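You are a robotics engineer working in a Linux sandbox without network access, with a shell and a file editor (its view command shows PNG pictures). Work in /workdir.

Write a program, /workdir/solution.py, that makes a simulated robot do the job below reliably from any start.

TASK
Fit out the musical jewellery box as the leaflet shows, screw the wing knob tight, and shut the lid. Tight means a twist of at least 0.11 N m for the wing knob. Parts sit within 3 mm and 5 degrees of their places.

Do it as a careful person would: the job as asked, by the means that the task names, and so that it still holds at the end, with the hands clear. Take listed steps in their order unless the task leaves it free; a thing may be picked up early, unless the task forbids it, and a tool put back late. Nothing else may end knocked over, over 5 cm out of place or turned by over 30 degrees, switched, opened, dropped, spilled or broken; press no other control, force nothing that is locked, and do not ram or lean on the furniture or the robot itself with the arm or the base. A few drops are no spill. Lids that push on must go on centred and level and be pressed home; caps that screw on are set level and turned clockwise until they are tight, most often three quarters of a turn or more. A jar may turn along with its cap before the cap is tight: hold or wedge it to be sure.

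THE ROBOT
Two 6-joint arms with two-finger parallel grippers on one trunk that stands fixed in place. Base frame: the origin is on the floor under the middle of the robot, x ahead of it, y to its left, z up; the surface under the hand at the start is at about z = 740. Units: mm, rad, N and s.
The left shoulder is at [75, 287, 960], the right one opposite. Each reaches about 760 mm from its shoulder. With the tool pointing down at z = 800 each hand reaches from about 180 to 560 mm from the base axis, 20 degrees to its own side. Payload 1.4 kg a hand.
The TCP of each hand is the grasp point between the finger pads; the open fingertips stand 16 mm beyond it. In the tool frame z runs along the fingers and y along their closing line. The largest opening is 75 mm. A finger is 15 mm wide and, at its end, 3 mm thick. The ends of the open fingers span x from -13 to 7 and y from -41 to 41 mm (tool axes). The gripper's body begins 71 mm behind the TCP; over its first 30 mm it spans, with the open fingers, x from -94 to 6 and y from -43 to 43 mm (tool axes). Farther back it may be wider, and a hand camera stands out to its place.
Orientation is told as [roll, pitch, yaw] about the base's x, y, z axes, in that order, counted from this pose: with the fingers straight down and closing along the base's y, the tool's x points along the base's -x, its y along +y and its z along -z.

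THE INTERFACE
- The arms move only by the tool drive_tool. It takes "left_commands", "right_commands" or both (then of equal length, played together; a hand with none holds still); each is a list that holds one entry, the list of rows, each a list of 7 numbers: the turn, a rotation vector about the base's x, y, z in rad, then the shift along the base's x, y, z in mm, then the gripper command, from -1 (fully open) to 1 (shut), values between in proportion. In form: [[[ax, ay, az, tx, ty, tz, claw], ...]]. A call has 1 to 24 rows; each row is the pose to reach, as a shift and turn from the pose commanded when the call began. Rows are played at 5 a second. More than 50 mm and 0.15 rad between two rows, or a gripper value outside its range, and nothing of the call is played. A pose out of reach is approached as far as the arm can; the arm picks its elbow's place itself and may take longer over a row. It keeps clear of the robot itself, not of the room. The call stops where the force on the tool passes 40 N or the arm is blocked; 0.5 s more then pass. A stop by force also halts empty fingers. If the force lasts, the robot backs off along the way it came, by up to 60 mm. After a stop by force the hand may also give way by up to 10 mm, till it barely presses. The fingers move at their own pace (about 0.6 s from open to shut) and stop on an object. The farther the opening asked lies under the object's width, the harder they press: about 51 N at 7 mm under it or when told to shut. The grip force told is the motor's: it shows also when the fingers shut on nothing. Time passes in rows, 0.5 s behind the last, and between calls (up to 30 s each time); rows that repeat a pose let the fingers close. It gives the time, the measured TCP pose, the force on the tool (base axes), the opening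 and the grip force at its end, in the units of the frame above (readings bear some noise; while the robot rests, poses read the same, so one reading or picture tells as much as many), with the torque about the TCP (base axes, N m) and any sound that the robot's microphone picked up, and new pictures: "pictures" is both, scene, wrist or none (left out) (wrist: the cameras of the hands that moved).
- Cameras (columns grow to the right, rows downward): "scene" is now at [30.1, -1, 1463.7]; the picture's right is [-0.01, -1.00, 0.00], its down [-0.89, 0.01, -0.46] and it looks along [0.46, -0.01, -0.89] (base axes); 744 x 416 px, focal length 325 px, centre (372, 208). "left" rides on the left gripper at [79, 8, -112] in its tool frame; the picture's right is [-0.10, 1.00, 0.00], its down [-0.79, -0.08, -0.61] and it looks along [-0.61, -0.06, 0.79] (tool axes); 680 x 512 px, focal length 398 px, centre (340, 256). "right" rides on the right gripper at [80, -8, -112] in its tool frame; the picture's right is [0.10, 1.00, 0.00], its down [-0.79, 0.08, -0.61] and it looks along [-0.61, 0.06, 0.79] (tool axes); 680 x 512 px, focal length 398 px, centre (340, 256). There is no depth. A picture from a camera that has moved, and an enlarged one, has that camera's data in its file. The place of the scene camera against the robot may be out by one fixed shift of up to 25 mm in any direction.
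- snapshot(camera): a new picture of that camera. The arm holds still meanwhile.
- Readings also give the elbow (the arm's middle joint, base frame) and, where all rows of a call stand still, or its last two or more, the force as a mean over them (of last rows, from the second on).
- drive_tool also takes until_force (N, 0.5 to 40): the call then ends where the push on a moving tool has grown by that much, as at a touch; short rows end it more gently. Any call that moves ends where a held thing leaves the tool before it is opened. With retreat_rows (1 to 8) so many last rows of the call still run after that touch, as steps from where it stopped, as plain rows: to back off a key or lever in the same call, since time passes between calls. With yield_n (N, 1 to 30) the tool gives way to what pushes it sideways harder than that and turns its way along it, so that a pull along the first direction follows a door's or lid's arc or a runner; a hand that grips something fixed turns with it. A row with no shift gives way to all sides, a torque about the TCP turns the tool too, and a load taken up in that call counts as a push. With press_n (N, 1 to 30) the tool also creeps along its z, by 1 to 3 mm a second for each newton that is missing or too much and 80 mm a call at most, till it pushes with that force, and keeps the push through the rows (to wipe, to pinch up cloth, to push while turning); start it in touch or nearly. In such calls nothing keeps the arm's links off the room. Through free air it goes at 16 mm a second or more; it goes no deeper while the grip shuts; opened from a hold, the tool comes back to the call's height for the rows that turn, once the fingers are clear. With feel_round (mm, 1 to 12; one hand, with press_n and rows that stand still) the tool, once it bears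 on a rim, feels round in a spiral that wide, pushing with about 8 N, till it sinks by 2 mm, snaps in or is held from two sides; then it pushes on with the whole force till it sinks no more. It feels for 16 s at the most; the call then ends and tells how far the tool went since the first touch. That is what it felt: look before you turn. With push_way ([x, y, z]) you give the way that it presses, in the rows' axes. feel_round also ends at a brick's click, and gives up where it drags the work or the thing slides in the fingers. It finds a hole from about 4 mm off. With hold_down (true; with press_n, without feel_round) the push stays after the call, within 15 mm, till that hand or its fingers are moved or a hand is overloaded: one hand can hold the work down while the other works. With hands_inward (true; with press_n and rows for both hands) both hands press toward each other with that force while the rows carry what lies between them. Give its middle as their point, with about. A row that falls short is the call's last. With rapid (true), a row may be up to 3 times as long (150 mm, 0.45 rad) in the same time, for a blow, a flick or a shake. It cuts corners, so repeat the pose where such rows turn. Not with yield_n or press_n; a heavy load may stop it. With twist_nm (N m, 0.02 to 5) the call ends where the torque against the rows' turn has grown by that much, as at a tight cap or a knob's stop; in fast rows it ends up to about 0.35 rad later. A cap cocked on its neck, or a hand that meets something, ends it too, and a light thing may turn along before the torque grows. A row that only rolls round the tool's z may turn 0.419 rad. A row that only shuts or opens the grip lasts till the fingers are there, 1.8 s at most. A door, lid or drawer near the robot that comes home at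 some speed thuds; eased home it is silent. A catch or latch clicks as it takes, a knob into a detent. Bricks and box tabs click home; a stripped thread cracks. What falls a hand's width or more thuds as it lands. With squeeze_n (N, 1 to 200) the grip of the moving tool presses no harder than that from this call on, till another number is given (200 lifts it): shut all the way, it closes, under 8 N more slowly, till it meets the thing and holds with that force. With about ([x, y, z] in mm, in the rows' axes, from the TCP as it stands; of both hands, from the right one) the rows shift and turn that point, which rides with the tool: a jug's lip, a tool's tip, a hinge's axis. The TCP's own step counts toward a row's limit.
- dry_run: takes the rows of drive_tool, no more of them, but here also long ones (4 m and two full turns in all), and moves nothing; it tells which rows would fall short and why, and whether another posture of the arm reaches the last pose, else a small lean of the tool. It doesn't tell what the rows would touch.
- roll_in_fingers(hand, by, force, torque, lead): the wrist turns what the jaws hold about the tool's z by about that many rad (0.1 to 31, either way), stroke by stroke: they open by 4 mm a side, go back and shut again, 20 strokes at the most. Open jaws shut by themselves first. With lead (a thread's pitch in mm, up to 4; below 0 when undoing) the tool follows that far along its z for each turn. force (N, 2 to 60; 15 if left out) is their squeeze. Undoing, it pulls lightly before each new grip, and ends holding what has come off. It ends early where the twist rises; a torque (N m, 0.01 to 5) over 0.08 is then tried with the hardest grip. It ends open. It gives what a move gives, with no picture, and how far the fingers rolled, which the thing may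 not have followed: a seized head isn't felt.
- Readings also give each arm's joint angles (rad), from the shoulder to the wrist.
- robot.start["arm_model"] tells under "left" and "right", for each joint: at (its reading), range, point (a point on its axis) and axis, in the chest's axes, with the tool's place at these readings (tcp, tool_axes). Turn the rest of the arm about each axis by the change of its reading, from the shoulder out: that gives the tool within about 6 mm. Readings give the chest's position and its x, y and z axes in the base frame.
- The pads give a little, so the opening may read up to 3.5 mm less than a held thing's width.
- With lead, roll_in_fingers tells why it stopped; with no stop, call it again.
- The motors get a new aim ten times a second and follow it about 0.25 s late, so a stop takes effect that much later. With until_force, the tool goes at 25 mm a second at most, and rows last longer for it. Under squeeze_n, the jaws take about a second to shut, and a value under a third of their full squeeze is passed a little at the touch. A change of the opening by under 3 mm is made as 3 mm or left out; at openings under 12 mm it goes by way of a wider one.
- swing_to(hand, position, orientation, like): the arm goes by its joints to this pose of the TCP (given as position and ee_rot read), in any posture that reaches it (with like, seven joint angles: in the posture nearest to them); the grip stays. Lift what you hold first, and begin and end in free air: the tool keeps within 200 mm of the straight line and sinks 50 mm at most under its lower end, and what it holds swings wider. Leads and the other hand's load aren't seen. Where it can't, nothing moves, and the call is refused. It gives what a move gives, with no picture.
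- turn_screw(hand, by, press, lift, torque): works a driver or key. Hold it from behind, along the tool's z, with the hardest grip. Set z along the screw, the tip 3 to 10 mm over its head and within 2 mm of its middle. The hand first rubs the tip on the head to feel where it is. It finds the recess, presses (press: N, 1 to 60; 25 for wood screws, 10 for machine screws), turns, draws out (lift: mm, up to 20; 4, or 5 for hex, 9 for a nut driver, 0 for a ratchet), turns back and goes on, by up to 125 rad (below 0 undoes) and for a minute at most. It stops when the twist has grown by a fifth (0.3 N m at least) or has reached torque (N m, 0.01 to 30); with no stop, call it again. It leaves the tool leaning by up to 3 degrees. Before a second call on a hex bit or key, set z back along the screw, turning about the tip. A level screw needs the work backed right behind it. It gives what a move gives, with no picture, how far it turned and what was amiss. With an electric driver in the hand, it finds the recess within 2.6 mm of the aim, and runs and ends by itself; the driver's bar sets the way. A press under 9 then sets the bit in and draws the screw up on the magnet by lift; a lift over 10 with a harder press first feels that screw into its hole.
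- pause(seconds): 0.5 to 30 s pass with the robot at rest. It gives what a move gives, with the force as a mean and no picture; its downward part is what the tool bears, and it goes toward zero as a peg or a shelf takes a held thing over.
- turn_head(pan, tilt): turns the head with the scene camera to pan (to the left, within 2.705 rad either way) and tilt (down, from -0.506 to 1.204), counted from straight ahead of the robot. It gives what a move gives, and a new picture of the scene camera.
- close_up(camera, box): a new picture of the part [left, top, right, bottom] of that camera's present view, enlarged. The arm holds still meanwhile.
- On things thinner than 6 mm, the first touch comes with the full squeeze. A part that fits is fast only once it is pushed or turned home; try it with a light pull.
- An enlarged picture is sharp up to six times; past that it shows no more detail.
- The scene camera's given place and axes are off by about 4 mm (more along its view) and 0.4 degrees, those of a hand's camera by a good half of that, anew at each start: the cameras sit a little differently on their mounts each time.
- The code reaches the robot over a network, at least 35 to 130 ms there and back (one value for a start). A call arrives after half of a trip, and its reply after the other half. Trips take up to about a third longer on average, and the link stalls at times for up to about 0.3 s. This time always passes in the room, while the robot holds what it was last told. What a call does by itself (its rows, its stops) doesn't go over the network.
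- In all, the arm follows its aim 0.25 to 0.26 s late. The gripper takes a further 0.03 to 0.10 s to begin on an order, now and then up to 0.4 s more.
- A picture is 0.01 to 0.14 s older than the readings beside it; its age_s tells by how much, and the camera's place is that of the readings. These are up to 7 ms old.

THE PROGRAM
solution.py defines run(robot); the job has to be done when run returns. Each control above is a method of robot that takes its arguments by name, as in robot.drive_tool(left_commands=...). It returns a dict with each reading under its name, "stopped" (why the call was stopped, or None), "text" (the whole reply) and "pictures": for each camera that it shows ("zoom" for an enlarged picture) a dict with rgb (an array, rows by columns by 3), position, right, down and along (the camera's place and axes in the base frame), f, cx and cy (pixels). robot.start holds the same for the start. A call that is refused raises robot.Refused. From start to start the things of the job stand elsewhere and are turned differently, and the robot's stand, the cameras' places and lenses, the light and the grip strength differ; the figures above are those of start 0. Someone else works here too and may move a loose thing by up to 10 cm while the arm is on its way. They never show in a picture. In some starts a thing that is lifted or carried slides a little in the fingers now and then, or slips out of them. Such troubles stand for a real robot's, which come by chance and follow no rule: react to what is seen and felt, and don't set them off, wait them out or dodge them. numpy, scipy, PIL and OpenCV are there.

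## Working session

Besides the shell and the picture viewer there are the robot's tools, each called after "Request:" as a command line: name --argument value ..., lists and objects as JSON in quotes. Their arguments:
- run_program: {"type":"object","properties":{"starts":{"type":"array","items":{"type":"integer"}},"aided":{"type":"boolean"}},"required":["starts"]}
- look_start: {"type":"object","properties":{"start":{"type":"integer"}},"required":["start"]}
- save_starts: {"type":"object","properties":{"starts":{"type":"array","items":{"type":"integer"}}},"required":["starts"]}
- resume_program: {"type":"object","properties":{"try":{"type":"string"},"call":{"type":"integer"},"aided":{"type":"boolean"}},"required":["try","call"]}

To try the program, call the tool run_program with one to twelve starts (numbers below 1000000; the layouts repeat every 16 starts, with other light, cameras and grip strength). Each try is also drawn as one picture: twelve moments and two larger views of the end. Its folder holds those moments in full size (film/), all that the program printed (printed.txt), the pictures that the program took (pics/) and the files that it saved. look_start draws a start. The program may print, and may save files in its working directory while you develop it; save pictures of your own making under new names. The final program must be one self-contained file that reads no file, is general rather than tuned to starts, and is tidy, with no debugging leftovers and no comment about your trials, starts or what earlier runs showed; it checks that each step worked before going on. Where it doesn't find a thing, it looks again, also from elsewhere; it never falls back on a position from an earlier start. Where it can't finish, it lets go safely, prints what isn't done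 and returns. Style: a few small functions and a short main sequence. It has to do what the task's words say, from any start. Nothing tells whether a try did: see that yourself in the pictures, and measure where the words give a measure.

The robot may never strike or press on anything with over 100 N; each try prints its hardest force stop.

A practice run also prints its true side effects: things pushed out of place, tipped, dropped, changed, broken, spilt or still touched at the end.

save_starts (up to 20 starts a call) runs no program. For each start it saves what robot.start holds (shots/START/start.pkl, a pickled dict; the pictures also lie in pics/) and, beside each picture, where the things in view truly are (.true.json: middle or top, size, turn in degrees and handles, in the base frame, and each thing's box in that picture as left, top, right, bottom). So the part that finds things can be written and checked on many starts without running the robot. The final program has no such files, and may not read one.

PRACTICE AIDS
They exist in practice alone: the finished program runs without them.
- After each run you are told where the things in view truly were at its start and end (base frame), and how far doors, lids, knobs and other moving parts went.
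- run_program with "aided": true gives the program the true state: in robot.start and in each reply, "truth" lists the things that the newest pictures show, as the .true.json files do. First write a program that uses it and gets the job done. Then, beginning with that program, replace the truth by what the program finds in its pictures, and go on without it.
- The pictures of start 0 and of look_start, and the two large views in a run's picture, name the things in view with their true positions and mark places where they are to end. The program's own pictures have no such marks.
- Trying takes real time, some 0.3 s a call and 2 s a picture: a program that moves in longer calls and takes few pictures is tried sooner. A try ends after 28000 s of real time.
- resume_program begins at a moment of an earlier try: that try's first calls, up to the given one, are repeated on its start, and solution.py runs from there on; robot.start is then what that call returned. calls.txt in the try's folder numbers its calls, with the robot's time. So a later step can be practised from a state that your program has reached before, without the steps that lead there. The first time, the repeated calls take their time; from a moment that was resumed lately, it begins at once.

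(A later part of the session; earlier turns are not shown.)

```bash
cd /workdir && cat src/f_hand.py src/m_main.py
```

```text
class Trouble(Exception):
    """A step went wrong, and things may no longer be where they were."""


class Link:
    """The robot, with its latest readings."""

    def __init__(self, robot):
        self.robot, self.state = robot, robot.start

    def call(self, name, **arguments):
        try:
            reply = getattr(self.robot, name)(**arguments)
        except self.robot.Refused as refusal:
            raise Trouble(f'{name} was refused: {refusal}')
        if 'left_position' in reply:
            self.state = reply
        return reply


class Hand:
    """One arm with its camera.

    The joints stick and give, so they are aimed past their goals. The tool lies off its readings; what
    the camera shows of that is kept as an offset of the wrist's joints and a shift."""

    def __init__(self, link, side):
        self.link, self.side = link, side
        self.aim, self.in_step, self.claw, self.learnt = self.read, True, -1.0, False
        self.offset, self.shift, self.jolt = np.zeros(6), np.zeros(3), np.array([JOLT, JOLT])
        self.mount = inv(self.read) @ View(link.state['pictures'][side]).pose
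        self.load = self.held = None  # the thing in the fingers and its pose in the tool frame
        self.grasped, self.width = None, 0.0  # that pose as it was meant, and the width that is pinched

    def reading(self, name):
        return self.link.state[f'{self.side}_{name}']

    @property
    def read(self):
        T = move(*self.reading('position'))
        T[:3, :3] = Rotation.from_euler('xyz', self.reading('ee_rot')).as_matrix()
        return T @ DOWN

    @property
    def q(self):
        return joints(self.side, self.read)

    @property
    def gap(self):
        return self.reading('finger_gap')

    @property
    def pose(self):
        return self.place(self.q)

    @property
    def form(self):
        """The shape of the load, which may be squashed between the fingers."""
        kind = self.load.kind
        return squashed(kind.shape, abs(self.held[1, :3]).argmax(), round(self.gap / self.width, 2) if kind.squeeze == SOFT else 1)

    def place(self, q):
        return move(*self.shift) @ forward(self.side, q + self.offset)

    def solve(self, T):
        return joints(self.side, move(*-self.shift) @ T) - self.offset

    def correct(self, T):
        """Takes note that the tool truly is at T."""
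        q = self.q
        self.offset[3:] = np.array(wrist_angles(self.side, SIDE[self.side] * q[0], T)) - q[3:] - (q[1] + q[2], 0, 0)
        self.shift += T[:3, 3] - self.pose[:3, 3]

    def resync(self):
        """After a move that was cut short, agrees with the robot again on the commanded pose; needs free air."""
        if not self.in_step:
            self.aim = self.read
            self.link.call('swing_to', hand=self.side, position=self.reading('position'), orientation=self.reading('ee_rot'))
            self.in_step = True

    def drive(self, poses, **options):
        """One call that takes the tool through these commanded poses."""
        rows = [[*np.roll(between(self.aim, T), 3).tolist(), self.claw] for T in poses]
        reply = self.link.call('drive_tool', **{f'{self.side}_commands': [rows]}, **options)
        fault = reply['stopped'] or next((reply[key] for key in reply if 'out of reach' in key), None)
        self.aim, self.in_step = (self.read, False) if fault else (poses[-1], self.in_step)
        if fault and (self.load or 'left the tool' not in str(fault)):
            raise Trouble(f'a move was cut short: {fault}')

    def play(self, aims):
        """Takes the arm through these aims for its joints."""
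        poses = [forward(self.side, np.clip(q, LOW + 0.005, HIGH - 0.005)) for q in aims]
        while poses:
            rows = [self.aim]
            while poses and len(rows) < 25:
                d = between(rows[-1], poses[0])
                n = int(max(norm(d[:3]) / 48, norm(d[3:]) / 0.145)) + 1
                rows.append(nudge(rows[-1], d / n) if n > 1 else poses.pop(0))
            self.drive(rows[1:])

    def follow(self, path, press=0.0):
        """Follows a path of joint angles, aiming ahead by what friction holds back, and to press down with so many N."""
        path = np.array(path)
        if (path < LOW - 0.04).any() or (path > HIGH + 0.04).any():
            raise Trouble(f'the {self.side} hand does not reach there')
        ahead = path[np.minimum(np.arange(len(path)) + 2, len(path) - 1)] - np.vstack([self.q, path[:-1]])
        aims = path + 0.85 * SLACK * np.clip(ahead / 0.002, -1, 1) + [strain(self.side, q, (0, 0, -press)) for q in path]
        self.play([*aims, aims[-1]])

    def glide(self, T, step=10.0, press=0.0):
        """Goes to T along a straight line, at most step mm a row."""
        start = self.pose
        d = between(start, T)
        n = int(max(norm(d[:3]) / step, norm(d[3:]) / (0.005 * step))) + 1
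        self.follow([self.solve(nudge(start, d * (k + 1) / n)) for k in range(n)], press)

    def tap(self, error, point):
        """Moves a point of the tool by a few mm with one jerk, too short for a sticking joint to slip far."""
        q, weights = self.q, np.array([1, 1, 0.7, 45, 45, 80])
        effects = levers(self.side, q, point) * weights
        wanted = np.linalg.solve(effects @ effects.T + np.diag([10, 10, 90, 10, 10, 10]) ** 2, effects @ (error * weights))
        wanted *= min(1, 0.014 / (abs(wanted).max() + 1e-9))
        way = np.sign(wanted) * (abs(wanted) * np.linalg.norm(effects, axis=1) > 0.25)
        side = (way < 0).astype(int), np.arange(6)
        jerk = way * (self.jolt[side] + abs(wanted) / YIELD)
        while norm(between(self.aim, forward(self.side, q + jerk))[:3]) > 47.5 and jerk[1:3].any():
            jerk[1 + (abs(jerk[2]) > 0)] = 0
        self.play([q + jerk, q])
        self.jolt[side] += 0.55 * abs(np.sign(jerk)) * way * (q + wanted - self.q) / np.maximum(YIELD, 0.3)
        self.jolt = np.clip(self.jolt, JOLT - 0.016, JOLT + 0.014)

    def settle(self, T, within, point=move(z=TIP), over=(0, 0)):
        """Taps a point of the tool to within so many mm of its place at T, or of the shoulder's arc at these heights over it."""
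        for count in range(12):
            error, arc = between(self.pose @ point, T @ point), levers(self.side, self.q, point)[1]
            error += arc / arc[2] * np.clip(-error[2], *over)
            if norm(error * (1, 1, 0.4, 15, 15, 60)) < within * (1 + 0.04 * count):
                break
            self.tap(error, point)

    def dip(self, depth, point):
        """Lowers the tool by the shoulder alone; the other joints stick, so that it keeps to a known arc."""
        q = self.q
        swing = np.eye(6)[1] * (np.sign(depth) * SLACK[1] - depth / levers(self.side, q, point)[1, 2])
        self.play([q + share * swing for share in (0.4, 0.55, 0.7, 0.85, 1, 1)])

    def peck(self, place, over=5):
        """Lowers the load lightly through a place from over it; gives the height over there at which it comes to rest."""
        def height():
            return (self.pose @ self.held - place)[2, 3]

        if height() < over - 1:
            self.dip(height() - over - 3, self.held)
        self.settle(place @ inv(self.held), 0.45, self.held, (over - 1, over + 6))
        before = between(place, self.pose @ self.held)
        self.dip(height() + 11, self.held)
        note('peck', before, between(place, self.pose @ self.held), self.reading('contact_force')[2])
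        return height()

    def rise(self, height, back=0):
        """Draws the tool back and up, and in or out as far as the arm needs for that."""
        ways = [move(*apply(turn('z', SIDE[self.side] * self.q[0]), (-inward, 0, share * height))) @ self.pose @ move(z=-share * back)
                for share in (1, 0.6, 0.3, 0) for inward in (0, 15, -15, 35, -35, 70)]
        self.glide(max(ways, key=lambda M: min(leeway(self.solve(M)), 0)), 8)

    def grip(self, gap, squeeze=200):
        """Sets the fingers and waits till they have come to rest."""
        self.claw = float(np.clip(1 - gap / 37.5, -1, 1))
        for _ in range(7):
            before = self.gap
            self.drive([self.aim], squeeze_n=squeeze)
            if abs(self.gap - gap) < 1.5 or abs(self.gap - before) < 0.4 and self.reading('finger_force') > 0.3 * min(squeeze, 20):
                break

    def slacken(self):
        """Takes the strain off the joints."""
        self.play([self.q])

    def look(self):
        """A view from the camera, posed in the tool frame, with the fingers masked."""
        view = View(self.link.call('snapshot', camera=self.side)['pictures'][self.side])
        view.pose = self.mount
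        view.mask = ~ndimage.maximum_filter(view.silhouette(Shape(fingers(self.gap + 3.5) + [RAIL], 50), np.eye(4)), 9)
        return view

    def seize(self, thing, hold):
        self.slacken()
        self.grip(0, thing.kind.squeeze)
        note('seize', self.gap, hold.width)
        if not hold.width * (0.6 if thing.kind.squeeze == SOFT else 0.92) - 2.5 < self.gap < hold.width + 4:
            thing.pose = None
            raise Trouble(f'the fingers missed the {thing.kind.name}')
        self.load, self.held, self.grasped, self.width = thing, inv(hold.askew), inv(hold.grasp), hold.width

    def check_load(self, view):
        """Sees how the load sits in the fingers; bare steel may not show against the table."""
        T, support = locate(view, self.form, self.grasped, (2, 0.5, 1.5, 0.012, 0.04, 0.02, 0.6), 6,
                            [np.zeros(6), between(self.grasped, self.held)])
        if support < 0.5:
            slid, better = locate(view, self.form, self.held, (6, 0.5, 5, 0.02, 0.15, 0.03, 0.6), 12,
                                  [(0, 0, 0, 0, angle, 0) for angle in (0, -0.2, 0.2)])
            note('slid', support, better, between(self.grasped, slid))
            if better > max(support + 0.12, 0.35):
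                self.grasped, T, support = slid, slid, better
        note('held', support, between(self.grasped, T))
        if support > 0.25:
            self.held = T
        elif self.load.kind.colour != 'steel' or self.gap < 0.5 * self.width:
            raise Trouble(f'the {self.load.kind.name} has slipped')

    def calibrate(self, views):
        """Finds how the camera sits on its mount from views of the open fingers."""
        shape, spread = Shape(fingers(75, FINGER[:3]), 1.5, 170), (3, 3, 3, 0.01, 0.01, 0.01)
        for view in views:
            view.pose, view.mask = self.mount, np.ones_like(view.mask)
            view.blockers = [(Shape([block(-70, 20, -70, 70, -60, -46)], 50), np.eye(4), 0)]
        guesses = [np.eye(4)] + [T for view in views for T in slide_onto(view, shape, np.eye(4), 6, grain=0.6, keep=2)]
        fits = [refine(views, shape, T, spread, (8, 6, 4, 3, 2, 2), np.eye(4)) for T in guesses]
        self.mount = inv(max(fits, key=lambda fit: fit[1])[0]) @ self.mount


# ---------------------------------------------------------------- recovering from trouble

TRIES = 6


def back_off(hand):
    """Draws the tool away from its work, stepping aside where the way is barred; empty fingers open a little first."""
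    if hand.pose[0, 3] < 200 and abs(hand.pose[1, 3]) > 480:
        return
    if not hand.load and hand.gap < 60:
        hand.grip(hand.gap + 12)
    for aside in (None, move(z=25), move(0, -25 * SIDE[hand.side], 8), move(-25, 0, 8), move(25, 0, 8)):
        try:
            if aside is not None:
                hand.glide(aside @ hand.pose, 6)
            T = hand.pose
            back = 45 * (not hand.load and (T[2, 3] > TABLE + LIFT or tilt(T) > 45 * DEG))
            hand.rise(np.clip(TABLE + 120 - (T @ move(z=-back))[2, 3], 0, LIFT), back)
            break
        except Trouble as trouble:
            print(trouble)
    hand.resync()


def lose(hand):
    """Takes note that the load lies, in some way, under the hand."""
    hand.load.pose, hand.load.fallen, hand.load.glimpses = None, True, (hand.pose,)


def put_aside(bench, hand):
    """Sets the load on the table, upright if it can be, else however it sits in the fingers."""
    thing, ways = hand.load, []
    corners = np.vstack([apply(hand.held, thing.kind.shape.corners), gripper(round(hand.gap)).corners])
    for (x, y), yaw, (extra, tool) in product(bench.spots(thing, 8), np.radians(range(0, 360, 30)),
                                              ((0, inv(hand.held)), (30, turn('y', -0.2) @ DOWN))):
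        T = flat(x, y, yaw) @ tool
        T = move(*(x, y) - (T @ hand.held)[:2, 3], TABLE + 1 - apply(T, corners)[:, 2].min()) @ T
        ways.append((extra + effort(hand, T) + 100 * (clearance(T, 75, bench.obstacles(hand)) < 3), T))
    if not ways:
        raise Trouble(f'there is no room for the {thing.kind.name}')
    T = min(ways, key=lambda way: way[0])[1]
    bench.reach(hand, T)
    hand.glide(raised(T, 10))
    hand.glide(raised(T, -2), 3)
    lose(hand)
    let_go(hand, min(hand.width + 20, 75))


def recover(bench, keep, last=False):
    """Frees the hands; a load stays in the fingers only if it is to be kept and is seen to sit well."""
    for hand in sorted(bench.hands, key=lambda hand: bool(hand.load)):
        if hand.load and hand.load.holder is bench.box:
            hand.load = None
            bench.place(bench.box, bench.box.pose)
        if hand.load and hand.gap < 0.5 * hand.width:
            lose(hand)
            hand.load = None
        back_off(hand)
    if bench.box.pose is None:
        bench.survey()
    for hand in bench.hands:
        if hand.load:
            try:
                hand.check_load(hand.look())
            except Trouble:
                keep = False
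            if not keep and (hand.load.kind.stands or last):
                put_aside(bench, hand)


def attempt(bench, step):
    """Carries out a step, and after trouble tries again; true once it is done."""
    trouble = None
    for count in range(TRIES):
        try:
            if trouble:
                recover(bench, keep=count % 3 > 0)
            if bench.box.pose is None or trouble and bench.missing():
                bench.survey()
            step(bench)
            return True
        except Exception as error:
            trouble = error
            print(trouble)
            note('TROUBLE', trouble if isinstance(trouble, Trouble) else __import__('traceback').format_exc())
            tell(bench, None)
    return False


def stand_clear(bench):
    recover(bench, keep=False, last=True)
    bench.park(*bench.hands)


# ---------------------------------------------------------------- the main sequence

def steps():
    for kind, seat in SEATS:
        verb, step = ('screw on', screw_on) if kind.twist else ('fit', fit)
        yield f'{verb} the {kind.name}', partial(step, kind=kind, seat=seat)
    yield 'shut the lid', shut
    yield 'put the box back', push_back


def run(robot):
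    bench, todo = Bench(robot), list(steps())
    while todo and attempt(bench, todo[0][1]):
        todo.pop(0)
    attempt(bench, stand_clear)
    print('not done: ' + ', '.join(name for name, _ in todo) if todo else 'done')
```

```bash
cd /workdir && cat src/i_bench.py src/h_plan.py src/e_kit.py
```

```text
class Bench:
    """The robot at the table, with what it knows of the things there."""

    def __init__(self, robot):
        self.link, self.things = Link(robot), kit()
        self.hands = [Hand(self.link, side) for side in SIDE]
        self.box, self.ground = self.things[0], np.zeros((0, 2))
        self.rise = None  # how much higher the head is than it is told to be
        self.home = None  # where the box stood, once it has been drawn away from there

    def other(self, hand):
        return self.hands[hand is self.hands[0]]

    def holding(self, thing):
        return next((hand for hand in self.hands if hand.load is thing), None)

    def contents(self):
        return [thing for thing in self.things if thing.holder is self.box]

    def seated(self, kind, seat):
        return next((t for t in self.contents() if t.kind is kind and norm((t.slot - seat)[:2, 3]) < 5), None)

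    def standing(self, *without):
        """The things that stand somewhere known, but for these."""
        return [thing for thing in self.things if thing.pose is not None and thing not in without and not self.holding(thing)]

    def missing(self):
        return [thing for thing in self.things if thing.pose is None and not self.holding(thing)]

    def obstacles(self, hand, *without):
        return [(STAND, move(*hand.shift))] + [(thing.kind.shape, thing.pose) for thing in self.standing(*without)]

    def spots(self, thing, count):
        """Some points of the table, well apart, where there is room for the thing."""
        others, chosen = self.standing(thing), []
        taken = np.vstack([apply(t.pose, t.kind.shape.points[::3])[:, :2] for t in others])
        free = [p for p in self.ground if np.linalg.norm(taken - p, axis=1).min() > thing.kind.shape.radius + 14
                and not any((abs(apply(inv(self.box.pose), (*p, TABLE))[:2] - (0, y)) < (112, 67)).all() for y in (0, 135))]
        for p in sorted(free, key=lambda p: norm((p[0] - 340, (abs(p[1]) - 170) / 2))):
            if len(chosen) < count and all(norm(p - q) > 90 for q in chosen):
                chosen.append(p)
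        return chosen

    def place(self, thing, pose):
        """Takes note of where a thing is, and with it what is in it."""
        thing.pose = pose
        for part in self.things:
            if part.holder is thing:
                part.pose = None if pose is None else pose @ part.slot

    def go(self, hand, T):
        other = self.other(hand)
        hand.resync()
        hand.follow(route(hand, T, self.obstacles(hand) + [(gripper(round(other.gap)), other.pose), (LENS, other.pose)]))

    def park(self, *hands):
        for hand in hands:
            s = SIDE[hand.side]
            T = flat(180, -520 * s, -0.9 * s, 980) @ turn('y', -0.45) @ DOWN
            if norm(between(hand.pose, T)[:3]) > 50:
                self.go(hand, T)

    def reach(self, hand, T):
        """Brings the hand over T, with the other one out of its way."""
        self.park(self.other(hand))
        self.go(hand, raised(T, LIFT))
        hand.jolt = (hand.jolt + JOLT) / 2

    def survey(self):
        """Finds the things anew from the head, and then the hands' errors."""
        self.park(*self.hands)
        views = scene_views(self.link)
        if self.rise is None:
            plan = scene_plan(views, 0)
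            boxes = sightings(plan, hues(plan)['walnut'], JEWEL_BOX, OPEN_BOX, JEWEL_BOX.rests, 20)
            if not boxes:
                raise Trouble('the box is not to be seen')
            self.rise = TABLE - boxes[0][1][2, 3]
        for thing in self.standing():
            if thing.kind is not LEAFLET_KIND:
                thing.pose, thing.glimpses = None, (thing.pose,)
        plan = scene_plan(views, self.rise)
        known = find(plan, [thing for thing in self.things if not self.holding(thing)])
        note('survey', [t.kind.name for t in self.things if t.pose is None])
        if self.box.pose is None:
            raise Trouble('the box is not to be seen')
        self.ground = known_ground(plan, known, self.standing())
        for hand in self.hands:
            if not hand.load:
                self.learn(hand)

    def learn(self, hand):
        """Finds, over the box, how the camera sits and how far the hand lies off its readings."""
        box = self.box.pose
        self.park(self.other(hand))
        hand.grip(75)
        self.go(hand, flat(*box[:2, 3], bearing(hand, box), 900) @ move(-70) @ turn('y', -0.2) @ DOWN)
        if not hand.learnt:
            hand.calibrate([View(self.link.robot.start['pictures'][hand.side]), hand.look()])
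        view = hand.look()
        view.pose = hand.pose @ hand.mount
        T, support = locate(view, laden(self.box, self.things), box, (20, 20, 20, 0.06, 0.06, 0.06), 40,
                            [(0, 0, z, 0, 0, yaw) for z in (-12, 12) for yaw in (-0.07, 0, 0.07)])
        note('learn', hand.side, support, between(box, T))
        if support < 0.5:
            self.place(self.box, None)
            raise Trouble('the box is not where it was')
        hand.correct(box @ inv(T) @ hand.pose)
        hand.learnt = True

    def peer(self, spot):
        """Looks for the missing things round a spot of the table, if a free hand gets there."""
        ways, (x, y) = [], spot[:2, 3]
        for hand in (hand for hand in self.hands if not hand.load):
            poses = [flat(x, y, bearing(hand, spot)) @ move(-75 * lean) @ turn('y', -lean) for lean in (0, 0.4, 0.8)]
            poses += [flat(x + 60, y, yaw) for yaw in (-1.5, 1.5)]
            ways += [(effort(hand, T, [LIFT]) + 0.3 * (k > 2), hand, T) for k, M in enumerate(poses) for T in [raised(M, 20) @ DOWN]
                     if clearance(raised(T, LIFT), 75, self.obstacles(hand)) > 5]
        cost, hand, T = min(ways, key=lambda way: way[0], default=[np.inf] * 3)
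        if cost < np.inf:
            self.reach(hand, T)
            view = hand.look()
            view.pose = hand.pose @ hand.mount
            plan = plan_of([view])
            rows, columns = np.indices(plan.mask.shape)
            plan.mask &= np.hypot(columns - plan.centre[0], rows - plan.centre[1]) < 1.9 * plan.f
            find(plan, [thing for thing in self.things if not self.holding(thing)])
            note('scan', hand.side, T[:2, 3].round(), [t.kind.name for t in self.things if t.pose is None])

    def search(self, kind):
        """Looks closely where anything is glimpsed, then under the robot's stand and elsewhere, till such a thing is found."""
        sought = [thing.holder or thing for thing in self.things if thing.kind is kind and thing.holder is not self.box]
        raster = [move(x, y) for x, step in ((200, 100), (380, 150), (520, 150)) for y in range(450, -451, -step)]
        seen = []
        while not self.loose(kind) and len(seen) < 40:
            spots = [T for T in sum((thing.glimpses for thing in sought), ()) + tuple(raster)
                     if all(norm((T - M)[:2, 3]) > 40 for M in seen)]
            if not spots:
                break
            seen.append(spots[0])
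            self.peer(spots[0])
        for thing in sought:
            thing.glimpses = ()

    def loose(self, kind):
        """The things of this kind that are known to stand or be held outside the box."""
        return [thing for thing in self.things
                if thing.kind is kind and thing.holder is not self.box and (thing.pose is not None or self.holding(thing))]

    def fetchable(self, kind):
        """The handiest loose thing of this kind; where none is known, looks for one."""
        if not self.loose(kind):
            self.survey()
            self.search(kind)
        if not self.loose(kind):
            raise Trouble(f'no {kind.name} is to be seen')
        return min(self.loose(kind), key=lambda thing: 0 if self.holding(thing) else norm((thing.pose - self.box.pose)[:2, 3]))

    def sight(self, hand, thing, reach):
        """Looks at a thing that stands level; mends its place, the hand's height and tilt, and the pose of the load."""
        view = hand.look()
        near = [t for t in self.standing() if t.kind.colour and norm((t.pose - thing.pose)[:2, 3]) < 130]
        if hand.load:
            view.blockers = [(t.kind.shape, inv(hand.pose) @ t.pose, -1) for t in near]
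            hand.check_load(view)
            view.blockers = [(hand.form, hand.pose @ hand.held, 2)]
        view.pose = hand.pose @ hand.mount
        view.blockers += [(t.kind.shape, t.pose, 1.5) for t in near
                          if t is not thing and not (t.holder is thing and t.kind in (LONG, SHORT))]
        T, support = thing.pose, 0
        for doubt in (reach, reach + 15):
            if support < 0.55:
                spread = np.array([0, 0, 0.5, 0.003, 0.003, 0]) + doubt * np.array([1, 1, 0.15, 0.0005, 0.0005, 0.005])
                T, support = max((T, support), locate(view, laden(thing, self.things), thing.pose, spread, doubt),
                                 key=lambda fit: fit[1])
        note('sight', thing.kind.name, support, between(thing.pose, T))
        if support < (0.45 if thing is self.box else 0.35):
            self.place(thing, None)
            raise Trouble(f'the {thing.kind.name} is not where it was')
        self.place(thing, nudge(thing.pose, between(thing.pose, T) * (1, 1, 0, 0, 0, 1)))
        hand.correct(thing.pose @ inv(T) @ hand.pose)
        return view

    def inspect(self, hand, part, reach=4):
        """The pose in which the hand's camera sees a part in the box, and how well that is borne out."""
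        view = self.sight(hand, self.box, 6)
        view.pose = hand.pose @ hand.mount
        view.blockers = [(BOX, self.box.pose, -1)] + [(t.kind.shape, t.pose, 0.5) for t in self.standing(part)
                                                      if t.holder is self.box]
        if part.kind.twist:
            variants = [(0, 0, 0, 0, 0, yaw) for yaw in np.radians(range(-90, 90, 18))]
        else:
            tipping = part.pose[:3, 1] / part.kind.shape.radius
            variants = [(0, 0, z, *way * z * tipping) for z in (0, 6, 13) for way in ([0] if part.kind.stands or not z else BOTH)]
        T, support = locate(view, part.kind.shape, part.pose, (1.5, 1.5, 3, 0.03, 0.03, 0.05 + part.kind.twist, 0.6), reach, variants)
        note('inspect', part.kind.name, support, between(part.pose, T))
        return T, support


# ---------------------------------------------------------------- planning

LIFT = 70.0  # how high things are raised to be carried


def tilt(T):
    """The angle between the tool and straight down."""
    return np.arccos(np.clip(-T[2, 2], -1, 1))


def bearing(hand, T):
    """The direction in which T lies from the hand's shoulder."""
    return np.arctan2(T[1, 3] + 300 * SIDE[hand.side], T[0, 3] - 60)


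def clearance(T, gap, obstacles):
    """About how near the gripper at T comes to the obstacles, up to 12 mm; none if it meets the table."""
    hand = gripper(round(gap))
    least = 12 if apply(T, hand.corners)[:, 2].min() > TABLE + 0.5 else 0
    for shape, pose in obstacles:
        M = inv(pose) @ T
        corners = apply(M, hand.corners)
        if (corners.min(0) < shape.high + 12).all() and (corners.max(0) > shape.low - 12).all():
            least = min(least, shape.distance(apply(M, hand.points)), hand.distance(apply(inv(M), shape.points)))
    return least


def effort(hand, T, heights=(0, LIFT)):
    """How awkward it is for the hand to work at these heights over T; infinite where it can't."""
    room = min(leeway(hand.solve(raised(T, height))) for height in heights)
    if room < (0.015 if hand.load else 0.05):
        return np.inf
    free = min(clearance(raised(T, height + 8), 40, [(STAND, move(*hand.shift + (12, 0, 0)))]) for height in heights)
    return (0.1 / room) ** 2 + (tilt(T) / 0.6) ** 2 + (2 - free / 6) ** 2


def skeleton(hand, poses):
    """Balls along the arm, the camera and the fingers, as rows of place and radius, with the tool at these poses."""
    chains = np.array([np.c_[[*(frame[:3, 3] for frame in links(hand.side, hand.solve(T))[:3]),
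                              *apply(T, [(80, 0, -115), (-44, 0, -100), (0, 0, 0)])], (55, 55, 55, 50, 50, 25)] for T in poses])
    return np.linspace(chains[:, :-1], chains[:, 1:], 5)[1:].reshape(-1, 4)


def route(hand, T, obstacles):
    """A path of joint angles to T that keeps up and, by bowing in, clear of the obstacles."""
    corners = gripper(round(hand.gap)).corners
    if hand.load:
        corners = np.vstack([corners, apply(hand.held, hand.load.kind.shape.corners)])
    start, goal = hand.q, hand.solve(T)
    floor = min(TABLE + LIFT + 10, *(apply(M, corners)[:, 2].min() for M in (hand.pose, T)))
    n = int(max(np.abs(goal - start) / (0.075, 0.07, 0.07, 0.1, 0.1, 0.11))) + 3
    shares = [0.6 * t + 0.4 * t * t * (3 - 2 * t) for t in np.arange(1, n + 1) / n]
    for inward, upward in ((0, 0), (0, 40), (50, 0), (-50, 40), (110, 20), (-100, 90), (170, 60)):
        path = []
        for share in shares:
            q, bow = start + (goal - start) * share, np.sin(np.pi * share)
            M = hand.place(q)
            M = move(*apply(turn('z', SIDE[hand.side] * q[0]), (-inward * bow, 0, upward * bow))) @ M
            path.append(np.clip(hand.solve(raised(M, max(0, floor - apply(M, corners)[:, 2].min()))), LOW, HIGH))
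        if all(clearance(hand.place(q), hand.gap, obstacles) > min(10, 40 * (1 - share), 40 * share) - 1
               for q, share in zip(path, shares)):
            return path
    raise Trouble(f'there is no free way for the {hand.side} hand')


# ---------------------------------------------------------------- the job

def pinch(x, y, z, across, width, approach=move()):
    """Fingertips that come down to a point of a thing and close across its x or y on that width."""
    return move(x, y, z) @ approach @ turn('z', np.pi / 2 * (across == 'x')) @ DOWN, width


@dataclass(frozen=True, eq=False)
class Kind:
    """How a sort of thing looks and how it is handled."""
    name: str
    shape: Shape
    colour: str = ''
    patch: float = 0  # the width of its patch of that colour
    share: float = 0  # of its silhouette that has the colour, at least
    merit: float = 0.47  # of a fit that is believed, at least
    pinches: tuple = ()
    squeeze: float = 50
    play: float = 0  # how far a pinch may be shifted along the pads
    odd_pinches: tuple = ()  # for where the plain ones can't be had
    entry: float = 25.5  # the height over its seat at which it has to be in line
    drop: float = 0  # the greatest height over its seat at which it may be let go
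    proud: float = 4.5  # how far a corner may seem to stand up when it sits well
    twist: float = 0  # the turn that makes it fast on its seat
    twofold: bool = False  # whether it looks the same after half a turn
    rests: tuple = (move(),)  # the ways in which it lies at the start
    stands: bool = True  # whether it can be set down upright on the table


@dataclass(eq=False)
class Thing:
    kind: Kind
    pose: np.ndarray = None  # None while it isn't known
    holder: 'Thing' = None  # the rack or the box that it is in
    slot: np.ndarray = None  # its pose on the holder
    lookout: tuple = None  # a hand, and its pose on the box, for a look at the thing in there
    fallen: bool = False
    glimpses: tuple = ()  # places where it may be, while it isn't known
    failures: tuple = ()  # hands, each with a pose at which its work on the thing went wrong


SOFT = 5  # the squeeze for things that give
JEWEL_BOX = Kind('box', OPEN_BOX, 'walnut', 200, 0.3, 0.42)
LEAFLET_KIND = Kind('leaflet', LEAFLET)
DIVIDER_RACK = Kind('rack', RACK, 'wood', 110, 0.35)
PARTS_REST = Kind('rest', REST, 'wood', 60, 0.2, twofold=True)
LONG = Kind('long divider', LONG_DIVIDER, 'wood', 40, 0.4, 0.55, (pinch(0, 0, 12, 'y', 5.1),), play=14,
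            twofold=True, stands=False)
SHORT = Kind('short divider', SHORT_DIVIDER, 'wood', 40, 0.4, 0.55, tuple(pinch(27 * s, 0, 12, 'y', 5.1) for s in BOTH),
             play=12, twofold=True, stands=False)
WORKS = Kind('movement', MOVEMENT, 'brass', 35, 0.12, 0.47, (pinch(0, 8, 14, 'x', 26),), entry=11,
             odd_pinches=tuple(pinch(0, 8, 14, 'x', 26, turn('z', yaw)) for yaw in (-0.6, -0.3, 0.3, 0.6)))
PLATE = Kind('cover', COVER, 'brass', 50, 0.4, 0.55, (pinch(0, 0, 1, 'x', 62),), 25, 8, entry=12, drop=6, proud=2.8,
             rests=(move(z=14), move()))
BY_FOOT = [pinch(0, 0, 3, 'x', 12, turn('z', roll) @ move(y=10 * abs(roll) - 5) @ turn('x', -108 * DEG)) for roll in (0, -0.25, 0.25)]
WING_KNOB = Kind('wing knob', KNOB, 'steel', 25, 0.1, 0.43, (pinch(0, 0, 15.5, 'y', 4), BY_FOOT[0]), 30, odd_pinches=tuple(BY_FOOT[1:]),
                 entry=2.1, twist=80 * DEG, twofold=True, rests=(move(z=9.9) @ turn('x', 108 * DEG), move()))
RING_ROLL = Kind('ring roll', ROLL, 'burgundy', 30, 0.4, 0.56, (pinch(0, 0, 19, 'y', 53), pinch(0, 0, 12, 'x', 20.7)),
                 SOFT, drop=17, twofold=True)
CUSHION = Kind('pillow', PILLOW, 'cream', 50, 0.25, 0.6, (pinch(0, 0, 19, 'y', 49), pinch(0, 0, 19, 'x', 62)),
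               SOFT, 18, drop=16, twofold=True)
EARRING_PAD = Kind('earring pad', PAD, 'black', 55, 0.5, 0.5, (pinch(0, 0, 19, 'y', 51.8), pinch(0, 0, 19, 'x', 62)),
                   SOFT, 18, drop=16, twofold=True)

FLOOR, BAY = 6.2, 69.8  # the height of the box's floor, and how far out the middles of its end bays lie
SEATS = [(LONG, move(z=FLOOR)), *((SHORT, flat(35 * s, 0, np.pi / 2, FLOOR)) for s in BOTH), (WORKS, move(0, 29.5, FLOOR)),
         (PLATE, move(0, 29.5, 29.2)), (WING_KNOB, move(0, 37.5, 39.1)),
         *((RING_ROLL, move(x - BAY, -29.7, FLOOR)) for x in (-21.3, 21.3, 0)), (EARRING_PAD, move(BAY, -29.7, FLOOR)),
         *((CUSHION, move(BAY * s, 29.7, FLOOR)) for s in (-1, 1))]


def laden(thing, things):
    """The shape of a thing together with the dividers that are in it."""
    riders = [(t.kind.shape, t.slot) for t in things if t.holder is thing and t.kind in (LONG, SHORT)]
    return joined((thing.kind.shape, move()), *riders) if riders else thing.kind.shape


def kit():
    """The things on the table, the box first."""
    rack = Thing(DIVIDER_RACK)
    return [Thing(JEWEL_BOX), Thing(LEAFLET_KIND), rack,
            *(Thing(kind, holder=rack, slot=move(0, y, 8.05)) for kind, y in ((LONG, 45), (SHORT, 0), (SHORT, -45))),
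            *map(Thing, (PARTS_REST, PLATE, WORKS, CUSHION, CUSHION, EARRING_PAD, *[RING_ROLL] * 3, WING_KNOB))]
```

```bash
cd /workdir && cat src/e_arm.py src/k_knob.py src/d_models.py dev/link.py
```

```text
# ---------------------------------------------------------------- the arms

SIDE = {'left': -1, 'right': 1}
LOW = np.array([-2.58, -1.53, 0.42, -1.535, 0.035, -2.059])
HIGH = np.array([3.01, 2.05, 3.05, 1.535, 3.106, 2.059])
STRETCHED = np.cos(LOW[2] - np.arctan2(60, 245))  # the cosine of the elbow's least bend
SLACK = np.array([0.0065, 0.018, 0.019, 0.015, 0.013, 0.014])  # rad by which friction holds a joint back
JOLT = np.array([0.003, 0.038, 0.022, 0.022, 0.016, 0.016])  # rad that a short jerk needs to stir a joint
YIELD = np.array([0.12, 0.6, 0.55, 0.55, 0.35, 0.45])  # the share of the rest of the jerk that the joint then moves
STIFFNESS = np.array([80e3, 80e3, 80e3, 10e3, 10e3, 10e3])  # N mm to the rad
WRIST_TO_TCP = move(44, 0, 166.25)


def links(side, q):
    """The frames of the elbow, the forearm's end, the wrist and the tool."""
    s = SIDE[side]
    elbow = move(60, -300 * s, 960) @ turn('z', s * q[0]) @ move(20) @ turn('y', q[1]) @ move(z=264) @ turn('y', q[2])
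    forearm = elbow @ move(-60, 0, 245)
    wrist = forearm @ turn('y', q[3]) @ move(z=74) @ turn('x', s * (q[4] - np.pi / 2)) @ turn('z', s * q[5])
    return elbow, forearm, wrist, wrist @ WRIST_TO_TCP


def forward(side, q):
    return links(side, q)[-1]


def wrist_angles(side, swing, T):
    """The pitch of the whole arm and the last two joint angles that give the tool the orientation of T."""
    s, B = SIDE[side], turn('z', -swing) @ T
    return (np.arctan2(B[0, 2], B[2, 2]) % (2 * np.pi), np.pi / 2 - s * np.arcsin(np.clip(B[1, 2], -1, 1)),
            s * np.arctan2(B[1, 0], B[1, 1]))


def joints(side, T):
    """The joint angles for a tool pose; out of reach, the elbow comes out below its range."""
    s, forearm = SIDE[side], np.hypot(60, 245)
    wrist = (T @ inv(WRIST_TO_TCP))[:3, 3] - (60, -300 * s, 960)
    swing = np.arctan2(wrist[1], wrist[0])
    pitch, lean, roll = wrist_angles(side, swing, T)
    out, up = np.hypot(*wrist[:2]) - 20 - 74 * np.sin(pitch), wrist[2] - 74 * np.cos(pitch)
    c = (out ** 2 + up ** 2 - 264 ** 2 - forearm ** 2) / (2 * 264 * forearm)
    bend = np.arccos(np.clip(c, -1, STRETCHED))
    shoulder = np.arctan2(out, up) - np.arctan2(forearm * np.sin(bend), 264 + forearm * np.cos(bend))
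    elbow = bend + np.arctan2(60, 245)
    return np.array([s * swing, shoulder, elbow - 3 * max(c - STRETCHED, 0), pitch - shoulder - elbow, lean, roll])


def leeway(q):
    """How far the joints are from their limits; a stretched arm and a wrist that is bent square count as at theirs."""
    return float(min((q - LOW).min(), (HIGH - q).min(), (q[2] - 0.55) / 2, (1.45 - abs(q[4] - np.pi / 2)) / 2))


def levers(side, q, point=move()):
    """For each joint, the shift and turn that it gives a point of the tool."""
    return np.array([between(forward(side, q) @ point, forward(side, q + d) @ point) for d in 1e-5 * np.eye(6)]) / 1e-5


def strain(side, q, force):
    """By how much the joints have to be aimed past q for the tool to push with this force."""
    return levers(side, q)[:, :3] @ force / STIFFNESS


# ---------------------------------------------------------------- the wing knob

TIGHT = 0.2  # N m of twist beyond that of the free-running knob
ROLLS = np.linspace(0, np.pi, 13)  # the rolls in a stroke at which the twist is read
LAG = 60 * DEG  # how far the wings may trail the fingers and still be taken between them


def spanner(knob, hand, lean):
    """The pose of fingertips that stand over the knob, leaning outward, and the gap that its wings need."""
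    gap = 14 + 8 * np.tan(lean)
    T = flat(*knob[:2, 3], bearing(hand, knob), knob[2, 3] + 16 + (gap / 2 - 2) * np.sin(lean))
    return T @ turn('y', -lean) @ DOWN @ move(z=3 - TIP), gap


def stroke_plan(bench, knob):
    """The hand, the lean and the first roll for the easiest half turns of the knob."""
    def cost(hand, lean, first):
        poses = [spanner(knob.pose, hand, lean)[0] @ turn('z', first + roll) for roll in ROLLS[::2]]
        room = min(leeway(hand.solve(raised(T, height))) for T in poses for height in (-5, 30))
        free = room > 0.03 and all(clearance(T, 44, bench.obstacles(hand, knob)) > 2 for T in poses)
        return (0.1 / room) ** 2 + (lean / 0.25) ** 2 + (norm((hand.pose - knob.pose)[:3, 3]) > 150) if free else np.inf

    plan = min(product(bench.hands, np.radians(range(0, 36, 5)), np.radians((-110, -90, -70))), key=lambda plan: cost(*plan))
    if cost(*plan) == np.inf:
        raise Trouble('no hand can turn the wing knob')
    return plan


def stroke(hand, path, usual):
    """Rolls the tool along the rest of a path, reading the twist; true if that rises by enough over the usual one."""
    for (start, end), twists in zip(pairwise(path), usual):
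        hand.follow(np.linspace(start, end, 3)[1:])
        twist = abs(hand.reading('torque') @ hand.read[:3, 2])
        if twist > np.median(twists or 0.12) + TIGHT:
            note('tight', len(usual), twist, twists)
            return True
        twists.append(twist)
    note('stroke', [round(float(u[-1]), 2) for u in usual if u])
    return False


def rehearse(bench, hand, tools):
    """Goes through the poses of a stroke in the air, backward; gives what the joints are off by, against the first pose."""
    paths = []
    bench.reach(hand, tools()[-1])
    for k in (-1, len(ROLLS) // 2, 0):
        hand.follow(np.linspace(hand.q, hand.solve(raised(tools()[k], 30)), 16)[1:])
        bench.sight(hand, bench.box, 15 if k < 0 else 8)
        paths.append(np.array([hand.solve(T) for T in tools()]))
    shares = np.array([np.interp(ROLLS, ROLLS[::6], row) for row in np.eye(3)[::-1]])
    return (shares[..., None] * paths).sum(0) - paths[-1]


def tighten(bench, knob):
    """Screws the knob down by half turns, its wings loose between the fingers, till it twice refuses to go on."""
    hand, lean, first = stroke_plan(bench, knob)
    note('strokes', hand.side, lean / DEG, first / DEG)

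    def tools():
        return [spanner(knob.pose, hand, lean)[0] @ turn('z', first + roll) for roll in ROLLS]

    hand.grip(44)
    mend, usual, refusals = rehearse(bench, hand, tools), [[] for _ in ROLLS], 0
    note('mend', [between(T, hand.place(hand.solve(T) + d)) for T, d in zip(tools(), mend)][6], [between(T, hand.place(hand.solve(T) + d)) for T, d in zip(tools(), mend)][12])
    for _ in range(30):
        found, support = bench.inspect(hand, knob)
        if support < 0.35:
            knob.holder, knob.pose, knob.fallen = None, None, True
            raise Trouble('the wing knob is not on its stud')
        height = np.clip(knob.slot[2, 3] + 0.3 * (found - knob.pose)[2, 3] - 0.3, 34, 39)
        knob.slot = flat(*knob.slot[:2, 3], heading(inv(bench.box.pose) @ found), height)
        knob.pose = bench.box.pose @ knob.slot
        if refusals == 2:
            hand.rise(30)
            return
        wings = inv(tools()[0]) @ found
        start = np.searchsorted(ROLLS, (np.arctan2(wings[1, 0], wings[0, 0]) + LAG) % np.pi - LAG)
        path = [hand.solve(T) for T in tools()] + mend
        hand.follow([*np.linspace(hand.q, path[0], 4)[1:], *path[1:start + 1]])
        hand.grip(spanner(knob.pose, hand, lean)[1])
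        refusals = refusals + 1 if stroke(hand, path[start:], usual[start:]) else 0
        hand.slacken()
        hand.grip(44)
        note('start', int(start)); spy(bench, hand, 'yaw')
        hand.follow(path[np.argmin(np.linalg.norm(path - hand.q, axis=1))::-1])
    raise Trouble('the wing knob does not get tight')


def screw_on(bench, kind, seat):
    tighten(bench, fit(bench, kind, seat))


# ---------------------------------------------------------------- the gripper and the kit

TIP = 15.7
FINGER = ((TIP, -5.9, 6.2, 2.68), (-14.1, -27.6, 8.5, 6.1), (-51.3, -51.3, 8.5, 21.5), (-69, -64, 8.5, 21.6))
RAIL = block(-94, 4, -58, 58, -80, -66)
LENS = Shape([lathe([(35, -165), (55, -135), (55, -95), (35, -65)], 80, 0, 8)], 15)  # the room that the robot keeps round a camera


def fingers(gap, sections=FINGER):
    """Both fingers in the tool frame, from their sections: z, least x, greatest x and thickness."""
    rings = [[(x, gap / 2 + y, z) for x, y in ((a, 0), (b, 0), (b, thick), (a, 0.8 * thick))]
             for z, a, b, thick in sections]
    return [np.array(p + q) * (1, side, 1) for side in (1, -1) for p, q in zip(rings, rings[1:])]


@cache
def gripper(gap):
    """The fingers, and with some room to spare the rail, the wrist and the camera."""
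    return Shape(fingers(gap) + [block(-96, 11, -gap / 2 - 26, gap / 2 + 26, -80, -66), block(-98, 10, -58, 58, -108, -76),
                                 lathe([(42, -108), (62, -140), (62, -240)], -44, 0, 10),
                                 block(0, 108, -25, 25, -142, -106)], step=8)


HINGE = move(0, 67.45, 34)
BOX = Shape([block(-105, 105, -60, 60, 0, 6)]
            + [block(-112, 112, 60 * s, 67 * s, 0, 34) for s in BOTH]
            + [block(105 * s, 112 * s, -60, 60, 0, 34) for s in BOTH]
            + [block(a, b, 57 * s, 60 * s, 6, 31) for s in BOTH for a, b in ((-102, -38.2), (-31.8, 31.8), (38.2, 102))]
            + [block(102 * s, 105 * s, 3.2 * t, 60 * t, 6, 31) for s in BOTH for t in BOTH]
            + [lathe([(2.3, 6), (2.3, 13.3), (1.5, 17.3)], 21 * s, 37.5, 12) for s in BOTH]
            + [lathe([(1.8, 71.3 * s - 10), (1.8, 71.3 * s + 10)], 35, 67, 12)[:, ::-1] for s in BOTH], step=3)
LID = Shape([block(-112, 112, a, b, 0, 33) for a, b in ((-134.45, -127.55), (-7.3, -0.45))]
            + [block(105 * s, 112 * s, -127.55, -7.3, 0, 33) for s in BOTH]
            + [block(-105, 105, a, b, 29.6, 33) for a, b in ((-127.55, -117.6), (-17.5, -7.3))]
            + [block(95.2 * s, 105 * s, -117.6, -17.5, 29.6, 33) for s in BOTH], step=4)


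def lid_at(angle):
    return HINGE @ turn('x', -angle)


@cache
def with_lid(angle):
    return joined((BOX, move()), (LID, lid_at(angle)))


OPEN_BOX = with_lid(np.pi)
CONTENTS = Shape([block(-104, 104, -59, 59, 0, 37.5), block(-14, 14, 24, 51, 37.5, 60)], 10)
LONG_DIVIDER = Shape([plank([(-102.8, 0), (102.8, 0), (104.6, 1.8), (104.6, 12.5), (-104.6, 12.5), (-104.6, 1.8)]),
                      plank([(31.9, 12.5), (31.9, 23.5), (30.7, 26), (-30.7, 26), (-31.9, 23.5), (-31.9, 12.5)])]
                     + [plank([(38.1, 12.5), (104.6, 12.5), (104.6, 26), (39.3, 26), (38.1, 23.5)]) * (s, 1, 1)
                        for s in BOTH], step=1.5)
SHORT_DIVIDER = Shape([plank([(-59.5, 13.3), (59.5, 13.3), (59.5, 26), (-59.5, 26)])]
                      + [plank([(3, 0), (57.7, 0), (59.5, 1.8), (59.5, 13.3), (3, 13.3)]) * (s, 1, 1) for s in BOTH],
                      step=1.5)
RACK = Shape([block(-45, 45, -62.5, 62.5, 0, 8)]
             + [block(-45, 45, y + 3.1 * s, y + 9.1 * s, 8, 15) for y in (-45, 0, 45) for s in BOTH], step=3)
MOVEMENT = Shape([slab(56, 44, 2, [(0, 0), (0, 4)], 2), lathe([(13, 4), (13, 22), (12, 23)], 0, 8),
                  lathe([(2.55, 23), (2.55, 34), (1.7, 35)], 0, 8, 12),
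                  lathe([(5.55, -16.7), (5.55, 16.7)], 11.7, -14.4, 16)[:, ::-1]]
                 + [disc(3, 21 * s, 8, 4) for s in BOTH]
                 + [block(18.9 * s, 23.1 * s, -20, -9, 4, 22.9) for s in BOTH], step=1.5)
COVER = Shape([slab(62, 52.4, 2.2, [(0, 0), (0, 4.8)], 2), disc(3.4, 0, 8, 4.8)], step=1.5)
KNOB = Shape([lathe([(6, 0), (6, 12), (5, 13)]), disc(2.85, 0, 0, -0.05, 12), block(-8.5, 8.5, -2, 2, 13.1, 22)]
             + [lathe([(7.5, -2.03), (7.5, 2.03)], 8.5 * s, 18.5)[:, [0, 2, 1]] for s in BOTH], step=1)
ROLL = Shape([slab(20.7, 53, 2, [(0, 0), (0, 17.6)], 2), slab(20.7, 53.3, 9.5, [(0, 17.6)] + rounding(6, 31.5, 1), 3)],
             step=1.5, crease=170)
PILLOW = Shape([slab(62, 49, 8.8, rounding(6.1, 0, -1) + rounding(5.8, 34, 1), 3)], step=2)
PAD = Shape([slab(62, 51.8, 1, [(0, 0), (0, 29.2)], 2)]
            + [disc(1.95, 14.2 * i, 13.2 * j, 29.6, 8) for i in (-1.5, -0.5, 0.5, 1.5) for j in (-1, 0, 1)], step=2)
REST = Shape([slab(130, 60, 1.5, [(0, 0), (0, 5)], 1)], step=3)
LEAFLET = Shape([np.array([(x, y + k, z) for x in (-210, 210) for y, z in ((0, 0), (130, 265)) for k in (0, 4)], float)],
                step=5)
STAND = Shape([block(-200, 167, -430, 430, 805, 875)] + [lathe([(65, 875), (65, 1020)], 60, 300 * s, 12) for s in BOTH],
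              step=15)


import pickle, time, sys
np.set_printoptions(suppress=True,linewidth=200,precision=2)
LOG=[]; TAG=[None]; NOTES=open('notes.txt','w'); STATE=[None]; TRUTH={}
def dd(d): return np.r_[d[:3],d[3:]/DEG].round(1)
def note(*a):
    f=lambda x: ' '.join('%.1f'%v for v in dd(x)).join('[]') if isinstance(x,np.ndarray) and x.shape==(6,) else '%.2f'%x if isinstance(x,float) else str(x)
    print('%d %.0fs'%(len(LOG),STATE[0]['time'] if STATE[0] else 0),*map(f,a),file=NOTES,flush=True)
_call=Link.call
def _logged(s,name,**kw):
    try: r=_call(s,name,**kw)
    except Trouble as t: note('REFUSED',t); raise
    STATE[0]=s.state
    if r.get('sound'): note('SOUND',r['sound'])
    if r.get('stopped'): note('STOPPED',r['stopped'])
    LOG.append(dict(name=name,kw=kw,r={k:v for k,v in r.items() if k!='pictures'})); return r
Link.call=_logged
FITS=[]
_locate=locate
def locate(view,shape,T,spread,reach,*a,**k):
    out=_locate(view,shape,T,spread,reach,*a,**k)
    img=view.rgb.copy(); img[~view.mask]=img[~view.mask]//2+60
    _,_,uv,nm=outline(view,shape,out[0])
    if len(uv):
        off,w=match_edges(view,uv,nm,2)
        for p,o,ww in zip(uv,off,w): cv2.circle(img,tuple(np.round(p*16).astype(int).tolist()),14,(0,255,0) if ww>0.2 and abs(o)<1 else (255,0,255),-1,cv2.LINE_AA,4)
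    cv2.imwrite('fit%03d_%d.jpg'%(len(LOG),len(FITS)),img[...,::-1])
    FITS.append(dict(n=len(LOG),rgb=cv2.imencode('.png',view.rgb)[1],f=view.f,centre=view.centre,pose=view.pose,mask=np.packbits(view.mask),solids=shape.solids,T=T,spread=spread,reach=reach,out=out,blockers=[(b.solids,M,m) for b,M,m in view.blockers]))
    return out
def save(): pickle.dump(LOG,open('log.pkl','wb')); pickle.dump(FITS,open('fits.pkl','wb'))
def truth(r,name):
    t=r.get('truth',[]); t=t['things'] if isinstance(t,dict) else t
    return [x for x in t if x['name']==name]

SKIP=(); CK={}; BASE=[0]
def checkpoint(b,tag):
    CK[tag]=dict(n=len(LOG)+BASE[0],rise=b.rise,ground=b.ground,things=[dict(pose=t.pose,slot=t.slot,fallen=t.fallen,lookout=t.lookout and (t.lookout[0].side,t.lookout[1]),holder=t.holder and b.things.index(t.holder)) for t in b.things],
        hands=[{**{k:v for k,v in vars(h).items() if k not in('link','load','form')},'load':h.load and b.things.index(h.load)} for h in b.hands])
    note('CHECKPOINT',tag,CK[tag]['n']); pickle.dump(CK,open('ck.pkl','wb'))
def restore(robot,blob):
    import base64,zlib
    cks=pickle.loads(zlib.decompress(base64.b64decode(blob))); b=Bench.__new__(Bench); b.link=Link(robot); b.things=kit(); b.box=b.things[0]; c=cks
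    b.rise,b.ground,BASE[0]=c['rise'],c['ground'],c['n']; b.hands=[]; b.home=None
    for t,d in zip(b.things,c['things']): vars(t).update(d); t.holder=None if d['holder'] is None else b.things[d['holder']]
    for d in c['hands']:
        h=Hand.__new__(Hand); h.jolt=np.array([JOLT,JOLT]); d.pop('form',0); vars(h).update(d); h.link=b.link; h.load=None if d['load'] is None else b.things[d['load']]; b.hands.append(h)
    for t in b.things: t.lookout=t.lookout and (b.hands[t.lookout[0]=='right'],t.lookout[1])
    return b
NM={'box':'jewellery box','rack':'divider rack','rest':'parts rest','movement':'music movement','cover':'movement cover','pillow':'watch pillow'}
def tell(b,thing):
    if 'truth' not in b.link.robot.start: return
    hand=min(b.hands,key=lambda h:abs(h.pose[1,3]))
    r=b.link.call('snapshot',camera=hand.side); bx=truth(r,'jewellery box')
    if thing is None:
        note('TRUTH lid',[t.get('now') for t in truth(r,'jewellery box glass lid')],[(t['centre'],t['yaw']) for t in bx]); return
    for t in truth(r,NM.get(thing.kind.name,thing.kind.name)):
        if bx:
            B=flat(*bx[0]['centre'][:2],bx[0]['yaw']*DEG); p=apply(inv(B),t['centre'])
            if norm(p[:2]-thing.slot[:2,3])<15: note('TRUTH',t['name'],p.round(1),round((t['yaw']-bx[0]['yaw']+45)%90-45),{k:v for k,v in t.items() if k not in('name','size','box','centre','yaw')})
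def run(robot,first=0,last=99):
    b=restore(robot,BLOB) if 'BLOB' in globals() else Bench(robot); todo=list(enumerate(steps()))[FIRST if 'BLOB' in globals() else first:last]; todo=[t for t in todo if t[0] not in SKIP]
    try:
        while todo:
            checkpoint(b,str(todo[0][0])); note('STEP',todo[0][1][0])
            if not attempt(b,todo[0][1][1]): break
            todo.pop(0); save()
        attempt(b,stand_clear); print('left:',[t[1][0] for t in todo])
    finally: save()
def spy(b,hand,tag):
    if 'truth' not in b.link.robot.start: return
    r=b.link.call('snapshot',camera=hand.side); bx=truth(r,'jewellery box')
    if bx:
        B=inv(flat(*bx[0]['centre'][:2],bx[0]['yaw']*DEG))
        note('SPY',tag,[(n[-5:],apply(B,t['centre']).round(1)[:2].tolist(),t['yaw'],t.get('foot_top_z')) for n in('wing knob',) for t in truth(r,n)])
```

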